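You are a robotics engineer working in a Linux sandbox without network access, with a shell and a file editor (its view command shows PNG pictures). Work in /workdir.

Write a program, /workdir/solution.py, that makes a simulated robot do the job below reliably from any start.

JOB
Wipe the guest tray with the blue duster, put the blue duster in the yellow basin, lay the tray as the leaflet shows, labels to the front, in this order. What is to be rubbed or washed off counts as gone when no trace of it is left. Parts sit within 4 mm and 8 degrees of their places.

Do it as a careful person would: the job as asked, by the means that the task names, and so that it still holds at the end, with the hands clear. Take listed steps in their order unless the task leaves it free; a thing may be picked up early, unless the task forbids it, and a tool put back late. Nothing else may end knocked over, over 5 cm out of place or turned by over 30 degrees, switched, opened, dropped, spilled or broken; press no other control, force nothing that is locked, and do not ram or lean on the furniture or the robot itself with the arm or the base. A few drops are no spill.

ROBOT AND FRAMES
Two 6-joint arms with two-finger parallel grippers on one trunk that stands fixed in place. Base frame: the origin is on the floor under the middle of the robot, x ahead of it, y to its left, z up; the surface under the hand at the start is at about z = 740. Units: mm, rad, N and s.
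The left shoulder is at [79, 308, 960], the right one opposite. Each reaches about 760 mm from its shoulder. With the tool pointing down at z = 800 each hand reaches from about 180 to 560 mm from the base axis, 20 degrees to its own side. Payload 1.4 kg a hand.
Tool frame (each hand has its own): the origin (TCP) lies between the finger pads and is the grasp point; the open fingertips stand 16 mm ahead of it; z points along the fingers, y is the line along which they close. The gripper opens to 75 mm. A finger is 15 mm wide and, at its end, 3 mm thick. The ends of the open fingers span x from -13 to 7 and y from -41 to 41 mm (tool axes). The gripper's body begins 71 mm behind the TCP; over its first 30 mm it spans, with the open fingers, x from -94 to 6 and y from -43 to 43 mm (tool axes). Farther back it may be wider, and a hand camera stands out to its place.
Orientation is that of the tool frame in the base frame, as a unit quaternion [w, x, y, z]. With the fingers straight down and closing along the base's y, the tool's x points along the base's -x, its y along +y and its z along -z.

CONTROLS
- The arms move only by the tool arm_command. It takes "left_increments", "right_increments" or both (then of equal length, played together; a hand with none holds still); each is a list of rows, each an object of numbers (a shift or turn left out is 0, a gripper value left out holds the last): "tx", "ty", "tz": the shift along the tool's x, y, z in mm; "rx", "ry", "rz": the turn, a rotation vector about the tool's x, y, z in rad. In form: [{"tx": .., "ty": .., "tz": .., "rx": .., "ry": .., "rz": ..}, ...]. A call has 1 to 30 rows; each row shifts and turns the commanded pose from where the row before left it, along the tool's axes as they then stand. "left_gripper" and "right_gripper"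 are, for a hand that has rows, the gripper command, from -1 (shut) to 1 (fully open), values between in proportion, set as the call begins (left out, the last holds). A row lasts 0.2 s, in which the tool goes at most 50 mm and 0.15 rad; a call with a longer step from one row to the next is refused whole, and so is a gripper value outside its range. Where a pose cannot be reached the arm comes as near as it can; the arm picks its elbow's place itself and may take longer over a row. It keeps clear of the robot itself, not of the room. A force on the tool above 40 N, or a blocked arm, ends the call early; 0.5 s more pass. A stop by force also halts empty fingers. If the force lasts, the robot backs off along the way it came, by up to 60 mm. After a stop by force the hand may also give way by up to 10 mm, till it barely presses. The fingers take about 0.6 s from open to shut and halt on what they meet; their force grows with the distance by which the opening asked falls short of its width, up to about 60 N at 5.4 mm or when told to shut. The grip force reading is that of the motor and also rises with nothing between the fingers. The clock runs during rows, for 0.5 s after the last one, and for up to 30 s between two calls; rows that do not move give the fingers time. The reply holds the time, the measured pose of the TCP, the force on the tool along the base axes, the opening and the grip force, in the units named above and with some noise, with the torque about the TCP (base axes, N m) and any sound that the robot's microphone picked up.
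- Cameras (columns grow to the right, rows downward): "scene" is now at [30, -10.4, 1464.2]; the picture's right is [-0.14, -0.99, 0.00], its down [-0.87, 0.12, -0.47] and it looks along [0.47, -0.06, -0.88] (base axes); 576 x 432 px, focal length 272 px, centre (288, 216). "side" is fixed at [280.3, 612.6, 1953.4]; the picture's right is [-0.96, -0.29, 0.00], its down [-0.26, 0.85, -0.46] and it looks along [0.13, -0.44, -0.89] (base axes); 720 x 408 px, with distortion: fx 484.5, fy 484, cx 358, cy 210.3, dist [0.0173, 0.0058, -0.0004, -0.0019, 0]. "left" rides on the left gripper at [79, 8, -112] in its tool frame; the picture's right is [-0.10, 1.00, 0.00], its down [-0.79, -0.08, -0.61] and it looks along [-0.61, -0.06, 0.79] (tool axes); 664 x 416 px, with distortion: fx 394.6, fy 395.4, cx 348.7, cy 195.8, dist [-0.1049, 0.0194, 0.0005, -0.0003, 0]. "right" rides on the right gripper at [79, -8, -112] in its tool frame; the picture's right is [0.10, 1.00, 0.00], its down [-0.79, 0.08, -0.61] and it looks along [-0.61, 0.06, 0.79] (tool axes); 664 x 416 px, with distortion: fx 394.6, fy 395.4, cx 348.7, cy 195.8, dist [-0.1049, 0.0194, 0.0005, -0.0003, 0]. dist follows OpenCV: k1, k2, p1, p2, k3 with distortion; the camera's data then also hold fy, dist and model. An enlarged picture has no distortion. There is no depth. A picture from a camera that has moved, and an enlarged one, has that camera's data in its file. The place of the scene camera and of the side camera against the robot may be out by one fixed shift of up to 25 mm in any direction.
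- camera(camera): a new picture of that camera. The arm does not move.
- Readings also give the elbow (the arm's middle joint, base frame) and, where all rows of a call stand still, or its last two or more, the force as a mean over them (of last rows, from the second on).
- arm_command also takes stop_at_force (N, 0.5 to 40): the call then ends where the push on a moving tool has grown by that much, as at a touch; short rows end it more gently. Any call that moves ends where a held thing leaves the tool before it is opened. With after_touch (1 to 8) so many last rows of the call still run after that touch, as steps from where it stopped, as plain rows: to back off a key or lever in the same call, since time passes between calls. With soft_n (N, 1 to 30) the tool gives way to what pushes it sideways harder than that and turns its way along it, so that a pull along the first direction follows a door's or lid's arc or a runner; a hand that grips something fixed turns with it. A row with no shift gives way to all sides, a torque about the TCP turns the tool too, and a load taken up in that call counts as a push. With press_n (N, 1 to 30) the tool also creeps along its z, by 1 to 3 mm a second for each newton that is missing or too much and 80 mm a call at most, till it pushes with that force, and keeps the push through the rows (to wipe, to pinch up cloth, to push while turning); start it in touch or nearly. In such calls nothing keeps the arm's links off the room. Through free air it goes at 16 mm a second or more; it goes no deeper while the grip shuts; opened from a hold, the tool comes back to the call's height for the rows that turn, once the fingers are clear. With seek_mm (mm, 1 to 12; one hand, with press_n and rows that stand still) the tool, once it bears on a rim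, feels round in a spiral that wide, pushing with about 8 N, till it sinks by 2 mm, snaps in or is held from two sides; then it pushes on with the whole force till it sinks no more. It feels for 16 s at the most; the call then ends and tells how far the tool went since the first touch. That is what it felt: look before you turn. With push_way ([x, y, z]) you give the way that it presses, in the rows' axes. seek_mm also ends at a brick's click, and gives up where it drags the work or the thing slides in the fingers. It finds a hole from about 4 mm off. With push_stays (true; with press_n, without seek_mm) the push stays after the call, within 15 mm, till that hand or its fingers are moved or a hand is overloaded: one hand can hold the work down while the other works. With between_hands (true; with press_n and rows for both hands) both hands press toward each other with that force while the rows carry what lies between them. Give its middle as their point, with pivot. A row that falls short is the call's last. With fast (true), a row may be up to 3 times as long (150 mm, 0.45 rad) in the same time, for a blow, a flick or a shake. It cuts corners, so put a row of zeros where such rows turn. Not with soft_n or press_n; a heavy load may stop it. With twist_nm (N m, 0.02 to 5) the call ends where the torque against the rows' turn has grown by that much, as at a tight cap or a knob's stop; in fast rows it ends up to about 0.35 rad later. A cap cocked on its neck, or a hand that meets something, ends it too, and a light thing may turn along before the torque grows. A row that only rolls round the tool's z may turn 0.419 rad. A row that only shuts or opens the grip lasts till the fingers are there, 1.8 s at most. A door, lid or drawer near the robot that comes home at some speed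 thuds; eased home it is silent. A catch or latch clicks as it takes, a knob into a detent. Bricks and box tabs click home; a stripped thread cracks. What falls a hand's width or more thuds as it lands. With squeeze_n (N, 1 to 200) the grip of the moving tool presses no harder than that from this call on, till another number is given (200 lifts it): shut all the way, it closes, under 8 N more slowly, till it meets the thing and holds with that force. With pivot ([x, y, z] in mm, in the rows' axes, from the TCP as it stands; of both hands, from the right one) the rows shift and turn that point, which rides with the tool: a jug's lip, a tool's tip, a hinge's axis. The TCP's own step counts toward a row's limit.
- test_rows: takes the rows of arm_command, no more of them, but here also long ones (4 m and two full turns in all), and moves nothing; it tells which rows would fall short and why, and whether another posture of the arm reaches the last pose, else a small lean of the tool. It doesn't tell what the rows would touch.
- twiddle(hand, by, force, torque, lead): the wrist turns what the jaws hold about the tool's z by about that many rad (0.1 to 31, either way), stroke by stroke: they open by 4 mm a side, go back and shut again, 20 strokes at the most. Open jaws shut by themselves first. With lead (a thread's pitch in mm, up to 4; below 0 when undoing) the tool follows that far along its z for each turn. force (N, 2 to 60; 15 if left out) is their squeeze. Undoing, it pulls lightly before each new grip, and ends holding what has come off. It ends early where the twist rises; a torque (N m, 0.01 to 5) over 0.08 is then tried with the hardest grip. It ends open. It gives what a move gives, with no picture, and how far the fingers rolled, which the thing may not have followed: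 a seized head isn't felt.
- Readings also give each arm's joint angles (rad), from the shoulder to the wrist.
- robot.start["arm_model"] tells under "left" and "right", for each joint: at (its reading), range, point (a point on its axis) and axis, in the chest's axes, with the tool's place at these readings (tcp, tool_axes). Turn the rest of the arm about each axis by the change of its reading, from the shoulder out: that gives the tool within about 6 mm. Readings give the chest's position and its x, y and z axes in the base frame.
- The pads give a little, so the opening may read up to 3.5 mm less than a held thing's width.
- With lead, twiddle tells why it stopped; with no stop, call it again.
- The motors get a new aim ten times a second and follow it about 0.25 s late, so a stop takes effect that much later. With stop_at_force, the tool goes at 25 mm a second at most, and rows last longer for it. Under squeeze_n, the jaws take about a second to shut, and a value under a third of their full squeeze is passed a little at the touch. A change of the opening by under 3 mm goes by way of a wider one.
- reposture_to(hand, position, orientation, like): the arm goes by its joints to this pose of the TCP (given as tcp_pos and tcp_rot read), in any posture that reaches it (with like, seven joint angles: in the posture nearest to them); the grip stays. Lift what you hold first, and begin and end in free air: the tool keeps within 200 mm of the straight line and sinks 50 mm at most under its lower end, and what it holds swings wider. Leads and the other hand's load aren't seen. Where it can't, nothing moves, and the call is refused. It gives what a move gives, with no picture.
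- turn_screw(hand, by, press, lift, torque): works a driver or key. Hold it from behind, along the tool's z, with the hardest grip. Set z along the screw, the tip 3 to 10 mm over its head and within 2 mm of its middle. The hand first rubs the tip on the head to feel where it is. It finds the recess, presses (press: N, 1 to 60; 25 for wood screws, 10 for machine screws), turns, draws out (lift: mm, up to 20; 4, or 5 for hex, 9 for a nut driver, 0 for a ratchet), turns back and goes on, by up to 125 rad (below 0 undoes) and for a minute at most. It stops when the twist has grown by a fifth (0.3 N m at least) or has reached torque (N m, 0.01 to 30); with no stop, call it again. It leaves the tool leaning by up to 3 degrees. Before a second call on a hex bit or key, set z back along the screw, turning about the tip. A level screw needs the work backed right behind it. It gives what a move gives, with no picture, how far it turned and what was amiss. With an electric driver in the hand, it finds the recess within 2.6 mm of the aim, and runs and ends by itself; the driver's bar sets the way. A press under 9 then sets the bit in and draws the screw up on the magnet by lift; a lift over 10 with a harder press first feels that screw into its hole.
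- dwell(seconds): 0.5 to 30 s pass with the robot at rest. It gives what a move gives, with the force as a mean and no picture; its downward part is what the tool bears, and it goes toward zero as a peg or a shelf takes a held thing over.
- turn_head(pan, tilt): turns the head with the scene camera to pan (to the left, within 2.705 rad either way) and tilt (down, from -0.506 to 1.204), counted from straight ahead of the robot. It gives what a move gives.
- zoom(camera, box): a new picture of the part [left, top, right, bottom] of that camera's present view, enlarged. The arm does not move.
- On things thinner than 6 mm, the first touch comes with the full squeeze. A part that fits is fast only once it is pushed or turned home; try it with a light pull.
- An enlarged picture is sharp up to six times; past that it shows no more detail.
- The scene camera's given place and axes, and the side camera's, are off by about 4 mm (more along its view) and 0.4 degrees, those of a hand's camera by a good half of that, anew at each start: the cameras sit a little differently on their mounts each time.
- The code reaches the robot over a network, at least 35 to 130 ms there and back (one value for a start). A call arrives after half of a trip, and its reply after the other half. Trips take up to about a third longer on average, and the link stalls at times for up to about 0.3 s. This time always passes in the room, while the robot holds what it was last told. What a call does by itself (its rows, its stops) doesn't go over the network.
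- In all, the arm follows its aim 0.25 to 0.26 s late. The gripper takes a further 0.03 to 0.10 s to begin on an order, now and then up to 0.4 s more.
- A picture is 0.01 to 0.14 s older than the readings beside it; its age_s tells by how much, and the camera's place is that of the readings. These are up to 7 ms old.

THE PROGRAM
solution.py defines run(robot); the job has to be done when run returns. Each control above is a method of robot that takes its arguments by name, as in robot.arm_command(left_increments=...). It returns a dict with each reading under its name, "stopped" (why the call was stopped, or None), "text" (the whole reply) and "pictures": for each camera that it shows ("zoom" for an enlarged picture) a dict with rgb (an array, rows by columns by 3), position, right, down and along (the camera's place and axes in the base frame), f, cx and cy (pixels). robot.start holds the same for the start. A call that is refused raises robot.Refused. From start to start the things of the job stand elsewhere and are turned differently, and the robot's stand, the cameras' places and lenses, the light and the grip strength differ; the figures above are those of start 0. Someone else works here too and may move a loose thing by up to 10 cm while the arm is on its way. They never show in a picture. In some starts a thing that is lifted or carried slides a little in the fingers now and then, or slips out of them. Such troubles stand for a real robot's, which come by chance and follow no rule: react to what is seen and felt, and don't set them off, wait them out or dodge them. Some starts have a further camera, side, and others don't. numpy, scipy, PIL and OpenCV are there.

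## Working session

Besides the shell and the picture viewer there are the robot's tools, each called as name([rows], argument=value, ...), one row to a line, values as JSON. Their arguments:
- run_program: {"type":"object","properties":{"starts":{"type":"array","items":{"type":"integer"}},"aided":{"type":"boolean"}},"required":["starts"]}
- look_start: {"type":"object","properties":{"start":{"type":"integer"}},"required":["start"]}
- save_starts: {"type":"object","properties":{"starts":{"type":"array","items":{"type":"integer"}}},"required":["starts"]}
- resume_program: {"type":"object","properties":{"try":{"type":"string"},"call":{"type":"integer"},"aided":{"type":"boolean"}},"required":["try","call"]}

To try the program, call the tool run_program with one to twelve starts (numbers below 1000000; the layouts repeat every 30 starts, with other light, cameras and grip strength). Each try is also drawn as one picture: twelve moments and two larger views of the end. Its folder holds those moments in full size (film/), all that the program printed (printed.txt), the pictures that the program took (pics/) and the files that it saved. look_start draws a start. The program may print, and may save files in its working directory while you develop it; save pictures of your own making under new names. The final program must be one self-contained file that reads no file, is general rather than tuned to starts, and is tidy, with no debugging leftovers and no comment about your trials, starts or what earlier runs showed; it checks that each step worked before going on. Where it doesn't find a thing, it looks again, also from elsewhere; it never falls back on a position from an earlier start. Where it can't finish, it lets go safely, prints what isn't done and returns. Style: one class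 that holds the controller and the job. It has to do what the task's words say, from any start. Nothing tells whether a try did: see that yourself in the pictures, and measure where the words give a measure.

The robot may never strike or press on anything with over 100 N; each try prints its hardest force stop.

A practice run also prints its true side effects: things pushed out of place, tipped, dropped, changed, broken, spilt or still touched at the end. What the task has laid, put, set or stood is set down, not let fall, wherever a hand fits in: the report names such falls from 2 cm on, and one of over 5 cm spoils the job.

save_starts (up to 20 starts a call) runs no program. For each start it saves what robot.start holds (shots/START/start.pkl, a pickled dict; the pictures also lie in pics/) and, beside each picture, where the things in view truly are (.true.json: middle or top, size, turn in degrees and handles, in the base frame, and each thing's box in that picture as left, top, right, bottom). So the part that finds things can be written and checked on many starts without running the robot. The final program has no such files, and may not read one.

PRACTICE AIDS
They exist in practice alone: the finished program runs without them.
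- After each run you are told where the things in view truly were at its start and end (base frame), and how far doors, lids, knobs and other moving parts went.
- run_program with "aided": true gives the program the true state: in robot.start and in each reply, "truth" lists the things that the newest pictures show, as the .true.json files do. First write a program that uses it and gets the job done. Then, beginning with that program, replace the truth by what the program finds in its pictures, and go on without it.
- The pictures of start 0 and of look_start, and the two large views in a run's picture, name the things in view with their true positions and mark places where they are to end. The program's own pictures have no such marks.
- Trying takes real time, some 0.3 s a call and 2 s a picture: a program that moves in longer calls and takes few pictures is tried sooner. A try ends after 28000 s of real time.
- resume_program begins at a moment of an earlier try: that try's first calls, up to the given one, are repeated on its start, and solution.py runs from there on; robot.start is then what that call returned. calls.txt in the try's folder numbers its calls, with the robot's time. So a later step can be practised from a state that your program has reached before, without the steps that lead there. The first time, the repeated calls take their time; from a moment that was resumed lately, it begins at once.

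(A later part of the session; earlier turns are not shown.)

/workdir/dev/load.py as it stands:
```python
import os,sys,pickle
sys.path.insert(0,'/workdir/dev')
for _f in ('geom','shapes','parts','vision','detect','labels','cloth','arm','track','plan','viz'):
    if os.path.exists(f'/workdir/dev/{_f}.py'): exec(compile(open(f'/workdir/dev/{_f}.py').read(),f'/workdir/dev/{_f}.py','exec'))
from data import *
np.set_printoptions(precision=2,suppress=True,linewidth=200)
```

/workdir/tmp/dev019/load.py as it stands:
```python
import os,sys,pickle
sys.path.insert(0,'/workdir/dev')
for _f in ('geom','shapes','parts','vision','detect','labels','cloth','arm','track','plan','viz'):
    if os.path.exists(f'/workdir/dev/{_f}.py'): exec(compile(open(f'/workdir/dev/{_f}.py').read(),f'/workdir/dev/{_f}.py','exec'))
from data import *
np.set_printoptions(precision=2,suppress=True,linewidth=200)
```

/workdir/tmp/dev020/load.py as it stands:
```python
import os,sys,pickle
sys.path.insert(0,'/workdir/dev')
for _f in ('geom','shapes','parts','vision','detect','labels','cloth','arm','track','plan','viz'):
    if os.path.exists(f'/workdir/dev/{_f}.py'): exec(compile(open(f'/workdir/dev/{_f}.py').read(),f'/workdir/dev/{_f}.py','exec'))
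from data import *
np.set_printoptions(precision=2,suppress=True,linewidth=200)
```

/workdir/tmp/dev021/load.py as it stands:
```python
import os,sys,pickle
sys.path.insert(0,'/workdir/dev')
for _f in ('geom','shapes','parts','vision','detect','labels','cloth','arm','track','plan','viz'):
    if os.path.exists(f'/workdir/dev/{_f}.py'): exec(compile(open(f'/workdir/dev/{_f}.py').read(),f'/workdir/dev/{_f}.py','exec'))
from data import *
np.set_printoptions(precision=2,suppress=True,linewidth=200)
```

```bash
cd /workdir; f() { echo "=== $1"; python3 tmp/tr.py 021 $1 | grep -E "$2" | cut -c1-250; }; f 1 "COVER|GLASS"; f 10 "GLASS|COVER|RACK|COAST|CONDI|SHAMP"; f 15 "COVER"; f 25 "COVER|GLASS|DISH"
```

```text
=== 1
781 BACK GLASS: T[lay R c0.1 w53 op75/73 tilt5] P[lay] E OK[-1.9 1.1 0 ] due [-0.7 0.1] 2.0v148 
833 FRONT GLASS: T[lay L c1.8 w53 op75/73 tilt30] P[lay] E OK[ 1.7 -2.1 0 ] due [-0.5 -1.7] 0.2v155 S 
884 BACK COVER: T[lay R c2.3 w59 op75/75 tilt30] P[lay] E ixv161 P[lay] ixv162 P[lay] E F(back coverv166) sxv166 
945 BACK COVER: S V F(back coverv168) sxv168 
1029 BACK COVER: S V F(back coverv182) sxv182 
1112 BACK COVER: S V F(back coverv196) sxv196 
1195 FRONT COVER: T[lay R c0.6 w59 op75/75 tilt0] P[lay] E OK[-0.7 0.5 -0 ] due [1.2 0.9] 0.2v214 
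1228 BACK COVER: S 
1236 BACK COVER: S 
1242 BACK COVER: S 
1248 BACK COVER: S 
1254 BACK COVER: S S
=== 10
106 CARTON RACK: T[lay L c0.9 w40 op64/46 tilt0] Txv023 NOT[-344.2 -12.5 -4 ] due [-14.1 344.1] 12.4v023 
123 CARTON RACK: T[lay L c0.9 w40 op64/46 tilt0] Txv024 NOT[-369.6 -7.9 -4 ] due [ -9.6 369.6] 12.1v024 
130 CARTON RACK: T[lay L c0.9 w40 op64/46 tilt5] P[lay] OK[-0.7 -0.4 0 ] due [-0.4 0.7] 0.7v029 
208 BACK COASTER: T[lay R c1.2 w60 op75/75 tilt0] P[lay] OK[-0.2 -0.4 0 ] due [-0.4 0.2] 0.2v045 
235 FRONT COASTER: T[lay R c8.7 w60 op75/75 tilt55] P[lay] OK[1 1 0.] due [ 1 -1.] 3.7v051 S 
406 CONDITIONER: T[lay L c0.0 w35 op59/55 tilt0] P[lay] <<ng left the tool; the commanded pose is now the measured one>> F(conditionerv076) 
423 CONDITIONER: S LYINGv077 V T[aside L c7.5 w24 op38/44 tilt15] P[aside] ixv081 P[aside] <<ng left the tool; the commanded pose is now the measured one>> F(conditionerv081) 
458 CONDITIONER: S LYINGv082 T[lay L c2.0 w35 op59/55 tilt45] P[lay] <<ng left the tool; the commanded pose is now the measured one>> F(conditionerv084) 
483 CONDITIONER: S LYINGv085 T[lay L c1.9 w35 op59/55 tilt45] P[lay] E OK[0.9 1.1 0 ] due [ 1 -1.5] 1.1v092 
593 SHAMPOO: V T[lay L c0.0 w35 op59/55 tilt0] P[lay] E OK[-0.4 0.8 0 ] due [ 1.4 -0.4] 0.5v110 
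714 BACK GLASS: T[lay R c0.9 w53 op75/73 tilt25] P[lay] E OK[-0.9 0.6 0 ] due [-0.2 1 ] 0.1v130 
758 FRONT GLASS: T[lay R c6.1 w53 op75/73 tilt55] P[lay] E F(front glassv137) sxv137 
802 SHAMPOO: T[lay L c0.0 w35 op59/55 tilt0] Txv138 OK[0.5 0.4 0 ] due [ 1.1 -1.9] 0.6v138 
812 FRONT GLASS: S OK[-1.1 -0.5 0 ] due [ 1.9 -0.1] 0.0v139 S 
826 BACK COVER: T[lay R c2.1 w59 op75/75 tilt25] P[lay] E ixv145 P[lay] E E E ixv150 ex P[lay] E E OK[-0.1 -2.6 0 ] due [ 7.2 10.5] 0.2v155 
936 FRONT COASTER: T[draw R c5.5 w60 op75/75 tilt30] OK[1.3 0.5 0 ] due [ 0.5 -1.3] 0.2v159 
960 FRONT COVER: T[lay R c0.6 w59 op75/75 tilt0] P[lay] E OK[-1.2 -0.5 0 ] due [-2.2 0.4] 0.1v165 
994 SHAMPOO: T[lay L c0.0 w35 op59/55 tilt0] Txv166 OK[0.5 0.4 0 ] due [ 1.6 -1.4] 1.6v166 S F(back coasterv167) V
=== 15
843 BACK COVER: T[lay R c0.8 w59 op75/75 tilt10] P[lay] E OK[ 2.3 -0.3 0 ] due [-0.7 -1.9] 0.1v149 
877 FRONT COVER: V NOT[157.9 410.4 -82.2] due [ 413.2 -150.7] 1.0v150 
884 FRONT COVER: V NOT[158.1 409.9 -82.2] due [ 412.8 -150.9] 1.0v151 
891 FRONT COVER: V NOT[158 409.6 -82.2] due [ 412.5 -150.9] 1.0v152 
898 FRONT COVER: V NOT[158 409.7 -82.2] due [ 412.5 -150.9] 1.0v153 
905 FRONT COVER: V NOT[158 410 -82.2] due [ 412.8 -150.8] 1.0v154 
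912 FRONT COVER: V NOT[158 409.8 -82.2] due [ 412.6 -150.9] 1.0v155 
919 FRONT COVER: V NOT[158 410.1 -82.2] due [ 413 -150.9] 1.0v156 
926 FRONT COVER: V NOT[158.1 409.5 -82.2] due [ 412.3 -150.9] 1.0v157 
933 FRONT COVER: V NOT[158 409.3 -82.2] due [ 412.2 -150.9] 1.0v158 S 
948 BACK COVER: T[lay R c0.9 w59 op75/75 tilt5] Txv160 OK[ 0.7 -1.6 -0 ] due [-0.9 -2 ] 0.1v160 S
=== 25
221 SOAP DISH: T[lay L c9.1 w4 op28/16 tilt50] P[lay] OK[ 2.1 -1.2 0 ] due [-1.3 -2.1] 0.5v049 
353 SOAP DISH: T[lay L c2.7 w4 op28/24 tilt0] Txv069 OK[ 1.3 -1.6 0 ] due [-1.6 -1.3] 0.0v069 
405 SOAP DISH: T[lay L c2.7 w4 op28/24 tilt0] Txv077 OK[ 1.5 -1.6 0 ] due [-1.6 -1.5] 0.2v077 
470 SOAP DISH: T[lay L c2.7 w4 op28/24 tilt0] Txv088 OK[ 1.7 -1.7 0 ] due [-1.7 -1.7] 0.1v088 S 
842 BACK GLASS: T[lay R c1.3 w53 op75/73 tilt30] P[lay] E OK[-0.1 0.1 0 ] due [-0.1 0.4] 0.0v152 
885 FRONT GLASS: T[lay R c2.5 w53 op75/73 tilt35] P[lay] <<ng left the tool; the commanded pose is now the measured one>> P[lay] F(front glassv154) 
905 FRONT GLASS: S LYINGv155 T[aside L c11.9 w53 op67/73 tilt56] P[aside] NOT[-73.9 -28 -4 ] due [-26.8 73.6] 0.0v159 
938 FRONT GLASS: T[lay L c0.0 w53 op75/73 tilt0] P[lay] E OK[-0.1 -1.3 0 ] due [-0.2 -0.8] 2.8v166 S 
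982 BACK COVER: T[draw R c12.6 w59 op75/75 tilt55] Txv169 NOT[288.4 316.8 -82.2] due [ 315.3 -290.6] 0.3v169 
998 BACK COVER: S F(back coverv170) V NOT[288.7 333.3 -82.2] due [ 331.8 -290.9] 0.3v171 
1013 BACK COVER: V NOT[288.6 332.5 -82.2] due [ 331 -290.8] 0.3v172 
1020 BACK COVER: V NOT[288.8 332.6 -82.2] due [ 331.1 -291.1] 0.3v173 
1027 FRONT COVER: T[lay R c0.6 w59 op75/75 tilt0] P[lay] E OK[ 1.2 -1 -0 ] due [-0.6 -1 ] 0.1v179 
1083 BACK COVER: V NOT[290.1 331.2 -82.2] due [ 330.7 -291.1] 0.3v183 
1092 BACK COVER: V NOT[289.8 331.6 -82.2] due [ 331.1 -290.9] 0.3v184 
1099 BACK COVER: V NOT[290 331.3 -82.2] due [ 330.8 -291.1] 0.3v185 
1106 BACK COVER: V NOT[290 331.3 -82.2] due [ 330.8 -291.1] 0.3v186 
1113 BACK COVER: V NOT[290.3 331 -82.2] due [ 330.5 -291.4] 0.3v187 S
```

```bash
cd /workdir; f() { echo "=== $1"; python3 tmp/tr.py 021 $1 | grep -E "$2" | cut -c1-250; }; f 16 "KIT|CAP|RACK"; f 7 "KIT|CAP|RACK"; f 17 "KIT|CAP|RACK|STAND|SOAP|COAS"; f 3 "RACK|STAND|DISH|COAS|GLASS"
```

```text
=== 16
159 CARTON RACK: T[lay L c3.9 w40 op64/52 tilt25] P[lay] OK[-0.2 -0.5 0 ] due [-0.5 0.2] 0.2v037 
324 VANITY KIT: V T[lay L c0.1 w22 op46/42 tilt10] P[lay] E OK[ 1 0.8 -0 ] due [ 0.2 -0.4] 0.2v069 
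377 SHOWER CAP: T[lay L c0.0 w22 op46/42 tilt5] P[lay] E OK[0.3 0.4 0 ] due [-1.1 0.9] 0.8v076 
422 DENTAL KIT: T[lay L c0.2 w22 op46/42 tilt15] P[lay] ixv080 ex P[aside] 
459 CARTON RACK: T[aside L c53.0 w22 op46/42 tilt0] F(vanity kitv083) sxv083 Txv083 NOT[-61.1 1.1 -0 ] due [ 0.7 61.1] 1.0v083 
468 CARTON RACK: T[aside L c3.0 w22 op46/42 tilt0] P[aside] NOT[-61.5 -0.4 -0 ] due [-0.8 61.5] 1.1v087 
491 CARTON RACK: T[lay L c2.3 w40 op54/46 tilt0] Txv088 OK[-1 -2.6 -0 ] due [-2.6 0.9] 1.2v088 
498 VANITY KIT: S V V F(vanity kitv091) sxv091 
520 VANITY KIT: S V V F(vanity kitv094) sxv094 
543 VANITY KIT: S V V F(vanity kitv097) sxv097 
565 SHOWER CAP: T[lay L c0.0 w22 op46/42 tilt0] P[lay] P[lay] P[lay] P[aside] NOT[-545.5 -223.3 -9 ] due [-219 549.4] 90.2v101 
599 SHOWER CAP: T[lay L c0.0 w22 op46/42 tilt0] P[lay] P[lay] P[lay] P[aside] NOT[-546.9 -220.5 -9 ] due [-219.5 549.7] 90.2v105 
631 SHOWER CAP: T[lay L c0.0 w22 op46/42 tilt0] P[lay] P[lay] P[lay] P[aside] NOT[-548 -219.8 -9 ] due [-218.9 550.8] 90.0v109 
665 DENTAL KIT: T[lay L c0.0 w22 op46/42 tilt0] P[lay] E OK[ 1.5 0.7 -0 ] due [0.2 0.3] 0.1v117 
711 VANITY KIT: S 
723 VANITY KIT: S 
733 VANITY KIT: S 
743 VANITY KIT: S 
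753 SHOWER CAP: T[aside L c110.0 w22 op46/42 tilt0] P[aside] NOT[-423.4 -239.7 66 ] due [-234 430.3] 31.6v125 
777 SHOWER CAP: T[aside L c71.8 w22 op46/42 tilt50] P[aside] NOT[-461.4 -250.7 13.5] due [-244.2 468.7] 133.8v129 
801 SHOWER CAP: T[aside L c4.9 w22 op46/42 tilt45] P[aside] NOT[-423.1 -237.8 -9 ] due [-232.1 430.1] 46.3v133 
825 SHOWER CAP: T[lay L c0.0 w22 op46/42 tilt0] P[lay] P[lay] P[lay] P[aside] NOT[-422 -240.6 -9 ] due [-235 429.] 136.2v137 
858 VANITY KIT: S 
866 SHOWER CAP: V T[lay L c0.4 w45 op69/65 tilt0] Txv141 NOT[-421.4 -241 -9 ] due [-235.4 428.4] 136.4v141 S 
=== 7
107 CARTON RACK: T[lay L c1.2 w40 op64/52 tilt15] P[lay] OK[-2.3 -1.6 0 ] due [-1.5 2.4] 0.1v027 
270 VANITY KIT: T[aside R c4.4 w22 op46/42 tilt25] P[aside] NOT[-161.7 -204 -9 ] due [-203.8 165.3] 134.2v055 
296 VANITY KIT: T[lay L c0.7 w45 op69/65 tilt15] P[lay] E OK[ 1.1 0.5 -0 ] due [ 1.5 -1.1] 0.0v062 
340 SHOWER CAP: T[aside L c3.7 w22 op46/42 tilt20] P[aside] NOT[ 35.1 -160.7 -5 ] due [-161.3 -30.6] 88.5v066 
363 SHOWER CAP: T[lay R c0.2 w22 op46/42 tilt15] P[lay] E OK[-0.8 0.1 0 ] due [-0.6 0.7] 1.0v073 
407 DENTAL KIT: T[lay L c0.7 w22 op46/42 tilt20] P[lay] <<ng left the tool; the commanded pose is now the measured one>> F(dental kitv075) 
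427 DENTAL KIT: S LYINGv076 V T[lay L c7.9 w22 op36/42 tilt30] P[lay] E E E E P[lay] E E E E P[lay] GIVEBACK NOT[-163.6 -174.2 13.5] due [-181.9 156.3] 153.7v091 
559 CARTON RACK: T[draw R c2.9 w40 op54/52 tilt20] NOT[ 2.5 -1.9 0 ] due [-1.9 -2.5] 0.0v094 
583 CARTON RACK: T[draw R c2.9 w40 op54/52 tilt20] Txv095 OK[ 2.3 -1.8 -0 ] due [-1.8 -2.3] 0.2v095 
589 VANITY KIT: T[lay L c1.2 w22 op46/42 tilt25] P[lay] OK[-0.1 1.1 -0 ] due [0.1 0.5] 0.4v100 
624 DENTAL KIT: T[lay L c7.7 w22 op36/42 tilt30] P[lay] E OK[-1.9 0.2 0 ] due [-0.2 1.3] 0.1v107 
671 SHOWER CAP: T[lay R c0.2 w22 op46/42 tilt15] P[lay] OK[-0.5 0.7 -0 ] due [1.1 0.4] 1.6v112 
708 VANITY KIT: T[lay R c3.0 w22 op46/42 tilt25] Txv113 OK[-1 1 -0.] due [1.3 1.6] 0.2v113 S 
916 DENTAL KIT: T[aside L c74.8 w22 op46/42 tilt45] P[aside] NOT[ -80.6 -229.1 13.5] due [-227.5 82.8] 89.5v149 
941 DENTAL KIT: T[aside L c6.2 w22 op46/42 tilt40] P[aside] NOT[-117.2 -193.6 -9 ] due [-191.6 119 ] 163.6v153 
965 DENTAL KIT: T[lay L c0.8 w22 op46/42 tilt15] P[lay] E OK[ 0.4 0.7 -0 ] due [ 1.9 -0.2] 0.4v160 S 
1251 VANITY KIT: T[lay R c2.9 w22 op46/42 tilt25] Txv203 OK[-0.5 1.1 -0 ] due [2.2 0.7] 0.1v203 S
=== 17
155 CARTON RACK: T[lay L c0.9 w40 op64/46 tilt0] F(carton rackv033) sxv033 Txv033 
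167 CARTON RACK: S T[lay L c2.2 w40 op64/52 tilt10] P[lay] OK[-0.3 -0.5 0 ] due [-0.5 0.4] 0.3v040 
206 BOTTLE STAND: T[lay L c0.6 w52 op75/72 tilt0] P[lay] OK[-0.7 -2.5 0 ] due [-2.4 0.9] 0.7v046 
236 SOAP DISH: T[lay L c3.0 w4 op28/24 tilt15] P[lay] OK[-0.1 -1.4 0 ] due [-1.4 0.2] 0.2v052 
264 BACK COASTER: T[lay R c2.9 w60 op75/75 tilt25] P[lay] OK[-0.3 0.1 0 ] due [0.1 0.3] 0.1v058 
295 BOTTLE STAND: T[lay L c2.1 w52 op75/72 tilt0] Txv059 OK[-1.2 -2.3 0 ] due [-2.2 1.3] 0.7v059 
306 FRONT COASTER: T[draw R c11.8 w6 op30/30 tilt57] Txv061 NOT[310.4 482.8 -4 ] due [ 459.2 -344.4] 4.1v061 
325 FRONT COASTER: S T[aside R c15.3 w6 op30/26 tilt57] P[aside] NOT[301.7 176.2 -4 ] due [ 154.1 -313.6] 4.1v066 
353 FRONT COASTER: T[lay R c1.2 w60 op75/75 tilt0] P[lay] OK[-0.4 0.6 0 ] due [0.7 0.4] 0.6v072 S 
388 VANITY KIT: T[lay L c0.0 w22 op46/42 tilt0] P[lay] E OK[-1.8 -0.7 0 ] due [-0.3 1.8] 0.2v080 
432 BOTTLE STAND: T[lay L c1.7 w52 op75/72 tilt0] Txv081 OK[-1 -2.8 0 ] due [-2.8 1.2] 0.8v081 
439 SHOWER CAP: T[aside L c5.0 w22 op46/42 tilt40] P[aside] NOT[-342.2 -238.4 -9 ] due [-209.9 360.6] 85.8v085 
465 SHOWER CAP: T[lay L c0.2 w22 op46/42 tilt5] P[lay] <<ng left the tool; the commanded pose is now the measured one>> F(shower capv087) 
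481 SHOWER CAP: S LYINGv088 T[aside L c9.7 w22 op46/42 tilt25] P[aside] NOT[-347.1 -236.6 -9 ] due [-209.8 361.6] 101.4v092 
513 SHOWER CAP: T[lay L c0.2 w22 op46/42 tilt5] P[lay] E OK[-0.9 -0.4 0 ] due [1 0.3] 0.5v099 
555 SOAP DISH: T[lay L c2.7 w4 op28/24 tilt0] Txv100 OK[ 0.4 -2.1 0 ] due [-2.1 -0.2] 0.5v100 
561 DENTAL KIT: T[lay L c1.6 w22 op46/42 tilt10] P[lay] E OK[ 0.5 -0.8 0 ] due [-1.3 1.3] 0.5v107 S 
714 DENTAL KIT: T[lay L c0.0 w22 op46/42 tilt0] Txv126 OK[-0.2 -0.6 0 ] due [-0.6 2.4] 0.2v126 
943 SOAP: T[aside L c10.1 w58 op75/75 tilt55] P[aside] NOT[-327.8 -76 -8 ] due [-53.7 332.7] 168.6v166 
970 SOAP: T[lay L c2.0 w38 op62/58 tilt0] P[lay] OK[0.8 0.4 0 ] due [-1.6 -0.7] 1.1v172 
1051 VANITY KIT: T[lay L c0.3 w22 op46/42 tilt5] Txv180 OK[-1 -0.7 -0 ] due [0.3 2.6] 0.3v180 
1075 VANITY KIT: S T[lay L c0.3 w22 op46/42 tilt5] Txv184 OK[-1.4 -0.9 -0 ] due [-0.3 2.7] 0.2v184 
1130 VANITY KIT: T[lay L c0.3 w22 op46/42 tilt5] Txv192 OK[-1.5 -0.8 0 ] due [-0.5 2.8] 0.2v192 S 
1259 SHOWER CAP: T[lay L c0.1 w22 op46/42 tilt5] Txv212 OK[-0.1 -0.8 -0 ] due [0.5 1.6] 0.2v212 S
=== 3
161 CARTON RACK: T[aside L c6.2 w40 op64/60 tilt7] P[aside] NOT[-337.4 -26.6 -4 ] due [-43.3 335.7] 72.3v035 
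182 CARTON RACK: T[lay L c0.9 w40 op64/46 tilt0] P[lay] OK[-1.2 -1.8 0 ] due [-1.8 1.1] 0.1v041 
215 BOTTLE STAND: T[lay L c0.6 w52 op75/72 tilt0] P[lay] OK[-0.1 -0.4 0 ] due [-0.4 0.1] 0.7v046 
239 SOAP DISH: T[aside L c11.6 w4 op28/24 tilt55] P[aside] NOT[-224.7 -37 -4 ] due [-48 222.6] 26.5v050 
260 SOAP DISH: T[lay L c1.2 w58 op75/70 tilt5] P[lay] NOT[-4.3 -2.3 0 ] due [-2.5 4.2] 0.3v056 
292 SOAP DISH: T[lay L c2.7 w4 op28/24 tilt0] P[lay] OK[0.3 0.5 0 ] due [ 0.5 -0.3] 0.6v061 
323 BACK COASTER: T[lay R c1.2 w60 op75/75 tilt0] F(back coasterv063) sxv063 Txv063 
335 BACK COASTER: S T[lay R c1.7 w60 op75/75 tilt20] P[lay] OK[-0.2 -0.1 0 ] due [-0.1 0.2] 1.1v070 
370 FRONT COASTER: T[lay R c1.2 w60 op75/75 tilt0] P[lay] OK[-0.2 -0.5 0 ] due [-0.5 0.2] 0.0v075 S 
585 CARTON RACK: T[draw L c2.2 w40 op54/52 tilt5] Txv101 NOT[13.1 -2.3 -0 ] due [ -1.7 -13.2] 3.7v101 
593 CARTON RACK: T[draw L c2.2 w40 op54/52 tilt5] OK[ 0.9 -0.3 0 ] due [-0.2 -0.9] 0.1v104 
767 BOTTLE STAND: T[draw L c2.1 w52 op75/72 tilt5] Txv129 OK[-1 -0.2 -0 ] due [-0.3 1 ] 0.8v129 
1000 BACK GLASS: T[lay R c0.1 w53 op75/73 tilt10] P[lay] E OK[3 1.5 0 ] due [ 0.5 -1.3] 0.6v172 
1049 FRONT GLASS: T[lay R c1.1 w53 op75/73 tilt25] P[lay] E NOT[1.8 2 0 ] due [ 1.1 -3.6] 0.1v178 
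1081 FRONT GLASS: T[lay R c0.0 w53 op75/73 tilt0] Txv179 OK[0.8 0.9 0 ] due [ 0 -2.4] 0.1v179 S 
1169 FRONT GLASS: T[lay R c0.0 w53 op75/73 tilt0] Txv193 OK[0.1 1.7 0 ] due [ 1.1 -1.4] 0.1v193 
1236 FRONT COASTER: T[draw L c7.4 w60 op75/75 tilt45] OK[-0.7 1.5 0 ] due [1.5 0.7] 0.1v205 S
```

```bash
cd /workdir; cat tmp/ov.py; sed -n 540,572p runs/021_start0/trace.txt | cut -c1-250; ./py ../tmp/ov.py 021 0.8 0:095 0:096 16:079 16:080
```

```text
# usage: ov.py run scale pat...  overlay model on saved views
from load import *
run=sys.argv[1]; s=float(sys.argv[2]); I=[]
for p in sys.argv[3:]:
    r=run
    if ':' in p: r,p=run+'_start'+p.split(':')[0],p.split(':')[1]
    d=f'/workdir/runs/{r}'; f=sorted(glob.glob(f'{d}/v*{p}*.jpg'))[0]
    m=pickle.load(open(f[:-3]+'pkl','rb')); c=m['centre']+0.5
    v=make_view(dict(rgb=cv2.imread(f)[:,:,::-1],f=m['f'],cx=c[0],cy=c[1]),m['T']); W=make_things()
    for n,T in m['things'].items(): W[n].T=T
    if m.get('held'): W[m['held']].T=m['tool']@m['grip']
    th=[t for t in W.values() if t.T is not None]
    sc=th+([Record(T=m['tool'],shape=hand_shape(m['gap']))] if 'tool' in m else [])
    im=(255*(v.rgb/255)**0.75).astype('u1'); e=visible_edges(v,th,sc)
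    im=cv2.resize(im,None,fx=s,fy=s,interpolation=cv2.INTER_CUBIC if s>1 else cv2.INTER_AREA)
    for u in e.pixels:
        c=((u+0.5)*s-0.5)*16; cv2.circle(im,(int(c[0]),int(c[1])),12,(255,0,0),-1,cv2.LINE_AA,4)
    cv2.putText(im,r[4:]+' '+os.path.basename(f)[:-4],(4,14),0,0.5,(255,0,255),1,cv2.LINE_AA); I.append(im)
save('/workdir/tmp/a.png',sheet(I,1700))
   label dental kit [0. 0.]
  #383 778.6 arm right_g=0.23 right_i=6 tcp [267. 121. 870.] lag [-5. 19.  2. -6. 10.  7.] F [0.3, 1.1, 0.4] gap 46.5 
  look v094_right_dental_kit <sup 0.78 n443 [ 0.  -0.6 -0.4] [-3. -2.  0.]>  dental kit:1.11[0.1 0. ] 
   label dental kit [0. 0.]
  #385 780.0 arm right_i=3 tcp [264. 121. 842.] lag [  4.  11.  12. -18.  10.  -0.] F [0.2, 0.4, 0.2] gap 46.5 
 settle -> 0
  #386 782.7 arm squeeze=15.0 right_g=-1.0 right_i=2 tcp [264. 121. 840.] lag [ 4. 10.  3. -6.  8. -0.] F [0.4, -0.5, 2.3] gap 21.5 
 take -> True
put( <lay right cost 0.6 w22 op22/42 tilt20 to [ 544. -140.  749.]> )
  #387 787.4 arm right_i=20 tcp [ 541. -140.  937.] lag [-7. 15. -1. -6.  5.  6.] F [2.1, 0.3, 0.6] gap 21.5 
  look v095_right_dental_kit <sup 0.64 n363 [-0.4 -0.4  0.3] [-1. -0. -2.]>  
 fit_grip -> [<sup 0.84 n61 [ 0.7  0.3 -0.4] [ 2. -5. -4.]> <sup 0.87 n61 [ 2.   0.4 -1.2] [  2. -11.  -3.]>]
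enter( right <lay right cost 0.6 w22 op22/42 tilt20 to [ 544. -140.  749.]>  )
  #389 790.1 arm right_i=9 tcp [ 545. -152.  876.] lag [ -4. -21.  -1. -10.  -6.  -1.] F [3.6, 0.9, 0.2] gap 21.5 
   fit carton rack <sup 0.58 n58 [  4.3 -23.3  -0. ] [ 0. -0.  1.]>
  look v096_right_dental_kit <sup 0.65 n582 [ 0.2 -0.6  1.2] [ 2.  0. -1.]>  carton rack:0.83[  3.8 -23.9] 
 fit_grip -> [<sup 0.78 n56 [0.9 0.3 0.1] [-3. -4. -2.]> <sup 0.80 n57 [ 1.8  0.6 -1.3] [-4. 12.  2.]>]
 inspect -> False
 enter -> False
 insert -> False
 put -> False
put( <set aside right cost 3.7 w22 op22/42 tilt15 to [ 310. -495.  740.]> )
  #391 797.3 arm right_i=30 tcp [ 312. -493.  895.] lag [  -1.   67.  102. -161.    8.   -3.] F [-0.8, 0.7, 0.8] gap 21.5 
  #392 798.3 arm right_i=2 tcp [ 313. -492.  856.] lag [ -3.   8.  11. -12.   8.  -3.] F [-0.4, -0.9, 0.7] gap 21.5 
  look v097_right_dental_kit <sup 0.00 n0 [0. 0. 0.] [0. 0. 0.]> UNPLACED 
 fit_grip -> [<sup 0.87 n61 [-0.4 -0.6 -0.1] [11. -7. -1.]> <sup 0.87 n61 [-0.8 -1.2 -0.6] [ 16. -11.  -0.]>]
  #394 799.6 arm right_i=3 tcp [ 314. -492.  836.] lag [ 8.  8. 10. -8. 11. 13.] F [-0.4, -0.2, -0.2] gap 21.5 
  #395 800.8 arm right_g=0.11 right_i=2 tcp [ 313. -491.  835.] lag [ 9.  8.  3. -1. 11. 13.] F [-0.5, 0.0, -0.3] gap 41.6 
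  #396 802.0 arm right_i=3 tcp [ 314. -492.  872.] lag [  1. -17.  -9.   9.  -1.   1.] F [-0.6, -0.8, -0.4] gap 41.6 
  look v098_right_dental_kit <sup 0.91 n63 [-0.7  0.7 -1.5] [4. 5. 0.]>  dental kit:1.14[ 0.6 -0.3] 
   label dental kit [0. 0.]
 put -> True
lay( carton rack )
```

View /workdir/tmp/a.png

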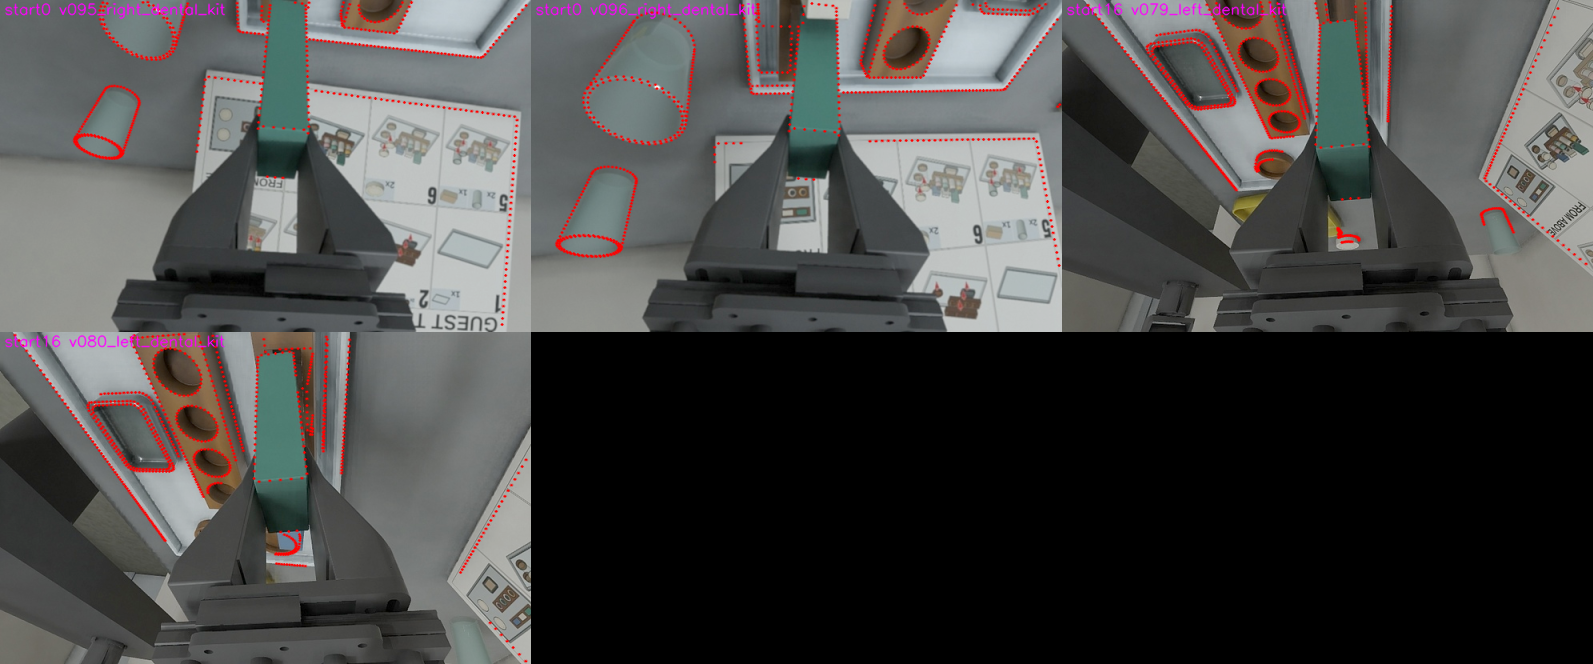

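```bash
cd /workdir; wc -l dev/*.py; ls runs 2>/dev/null | tail -5; ls
```

```text
   180 dev/arm.py
    73 dev/cloth.py
   378 dev/ctl.py
    32 dev/ctl_job.py
   307 dev/ctl_lay.py
   103 dev/ctl_wipe.py
    24 dev/data.py
   214 dev/debug.py
   252 dev/detect.py
   104 dev/geom.py
    41 dev/kin.py
   127 dev/labels.py
     6 dev/load.py
   212 dev/parts.py
   420 dev/plan.py
   107 dev/shapes.py
    97 dev/track.py
    24 dev/views.py
   236 dev/vision.py
    21 dev/viz.py
  2958 total
021_start2
021_start21
021_start25
021_start3
021_start7
build.sh
dev
pics
py
runs
shots
solution.py
start0
tmp
```

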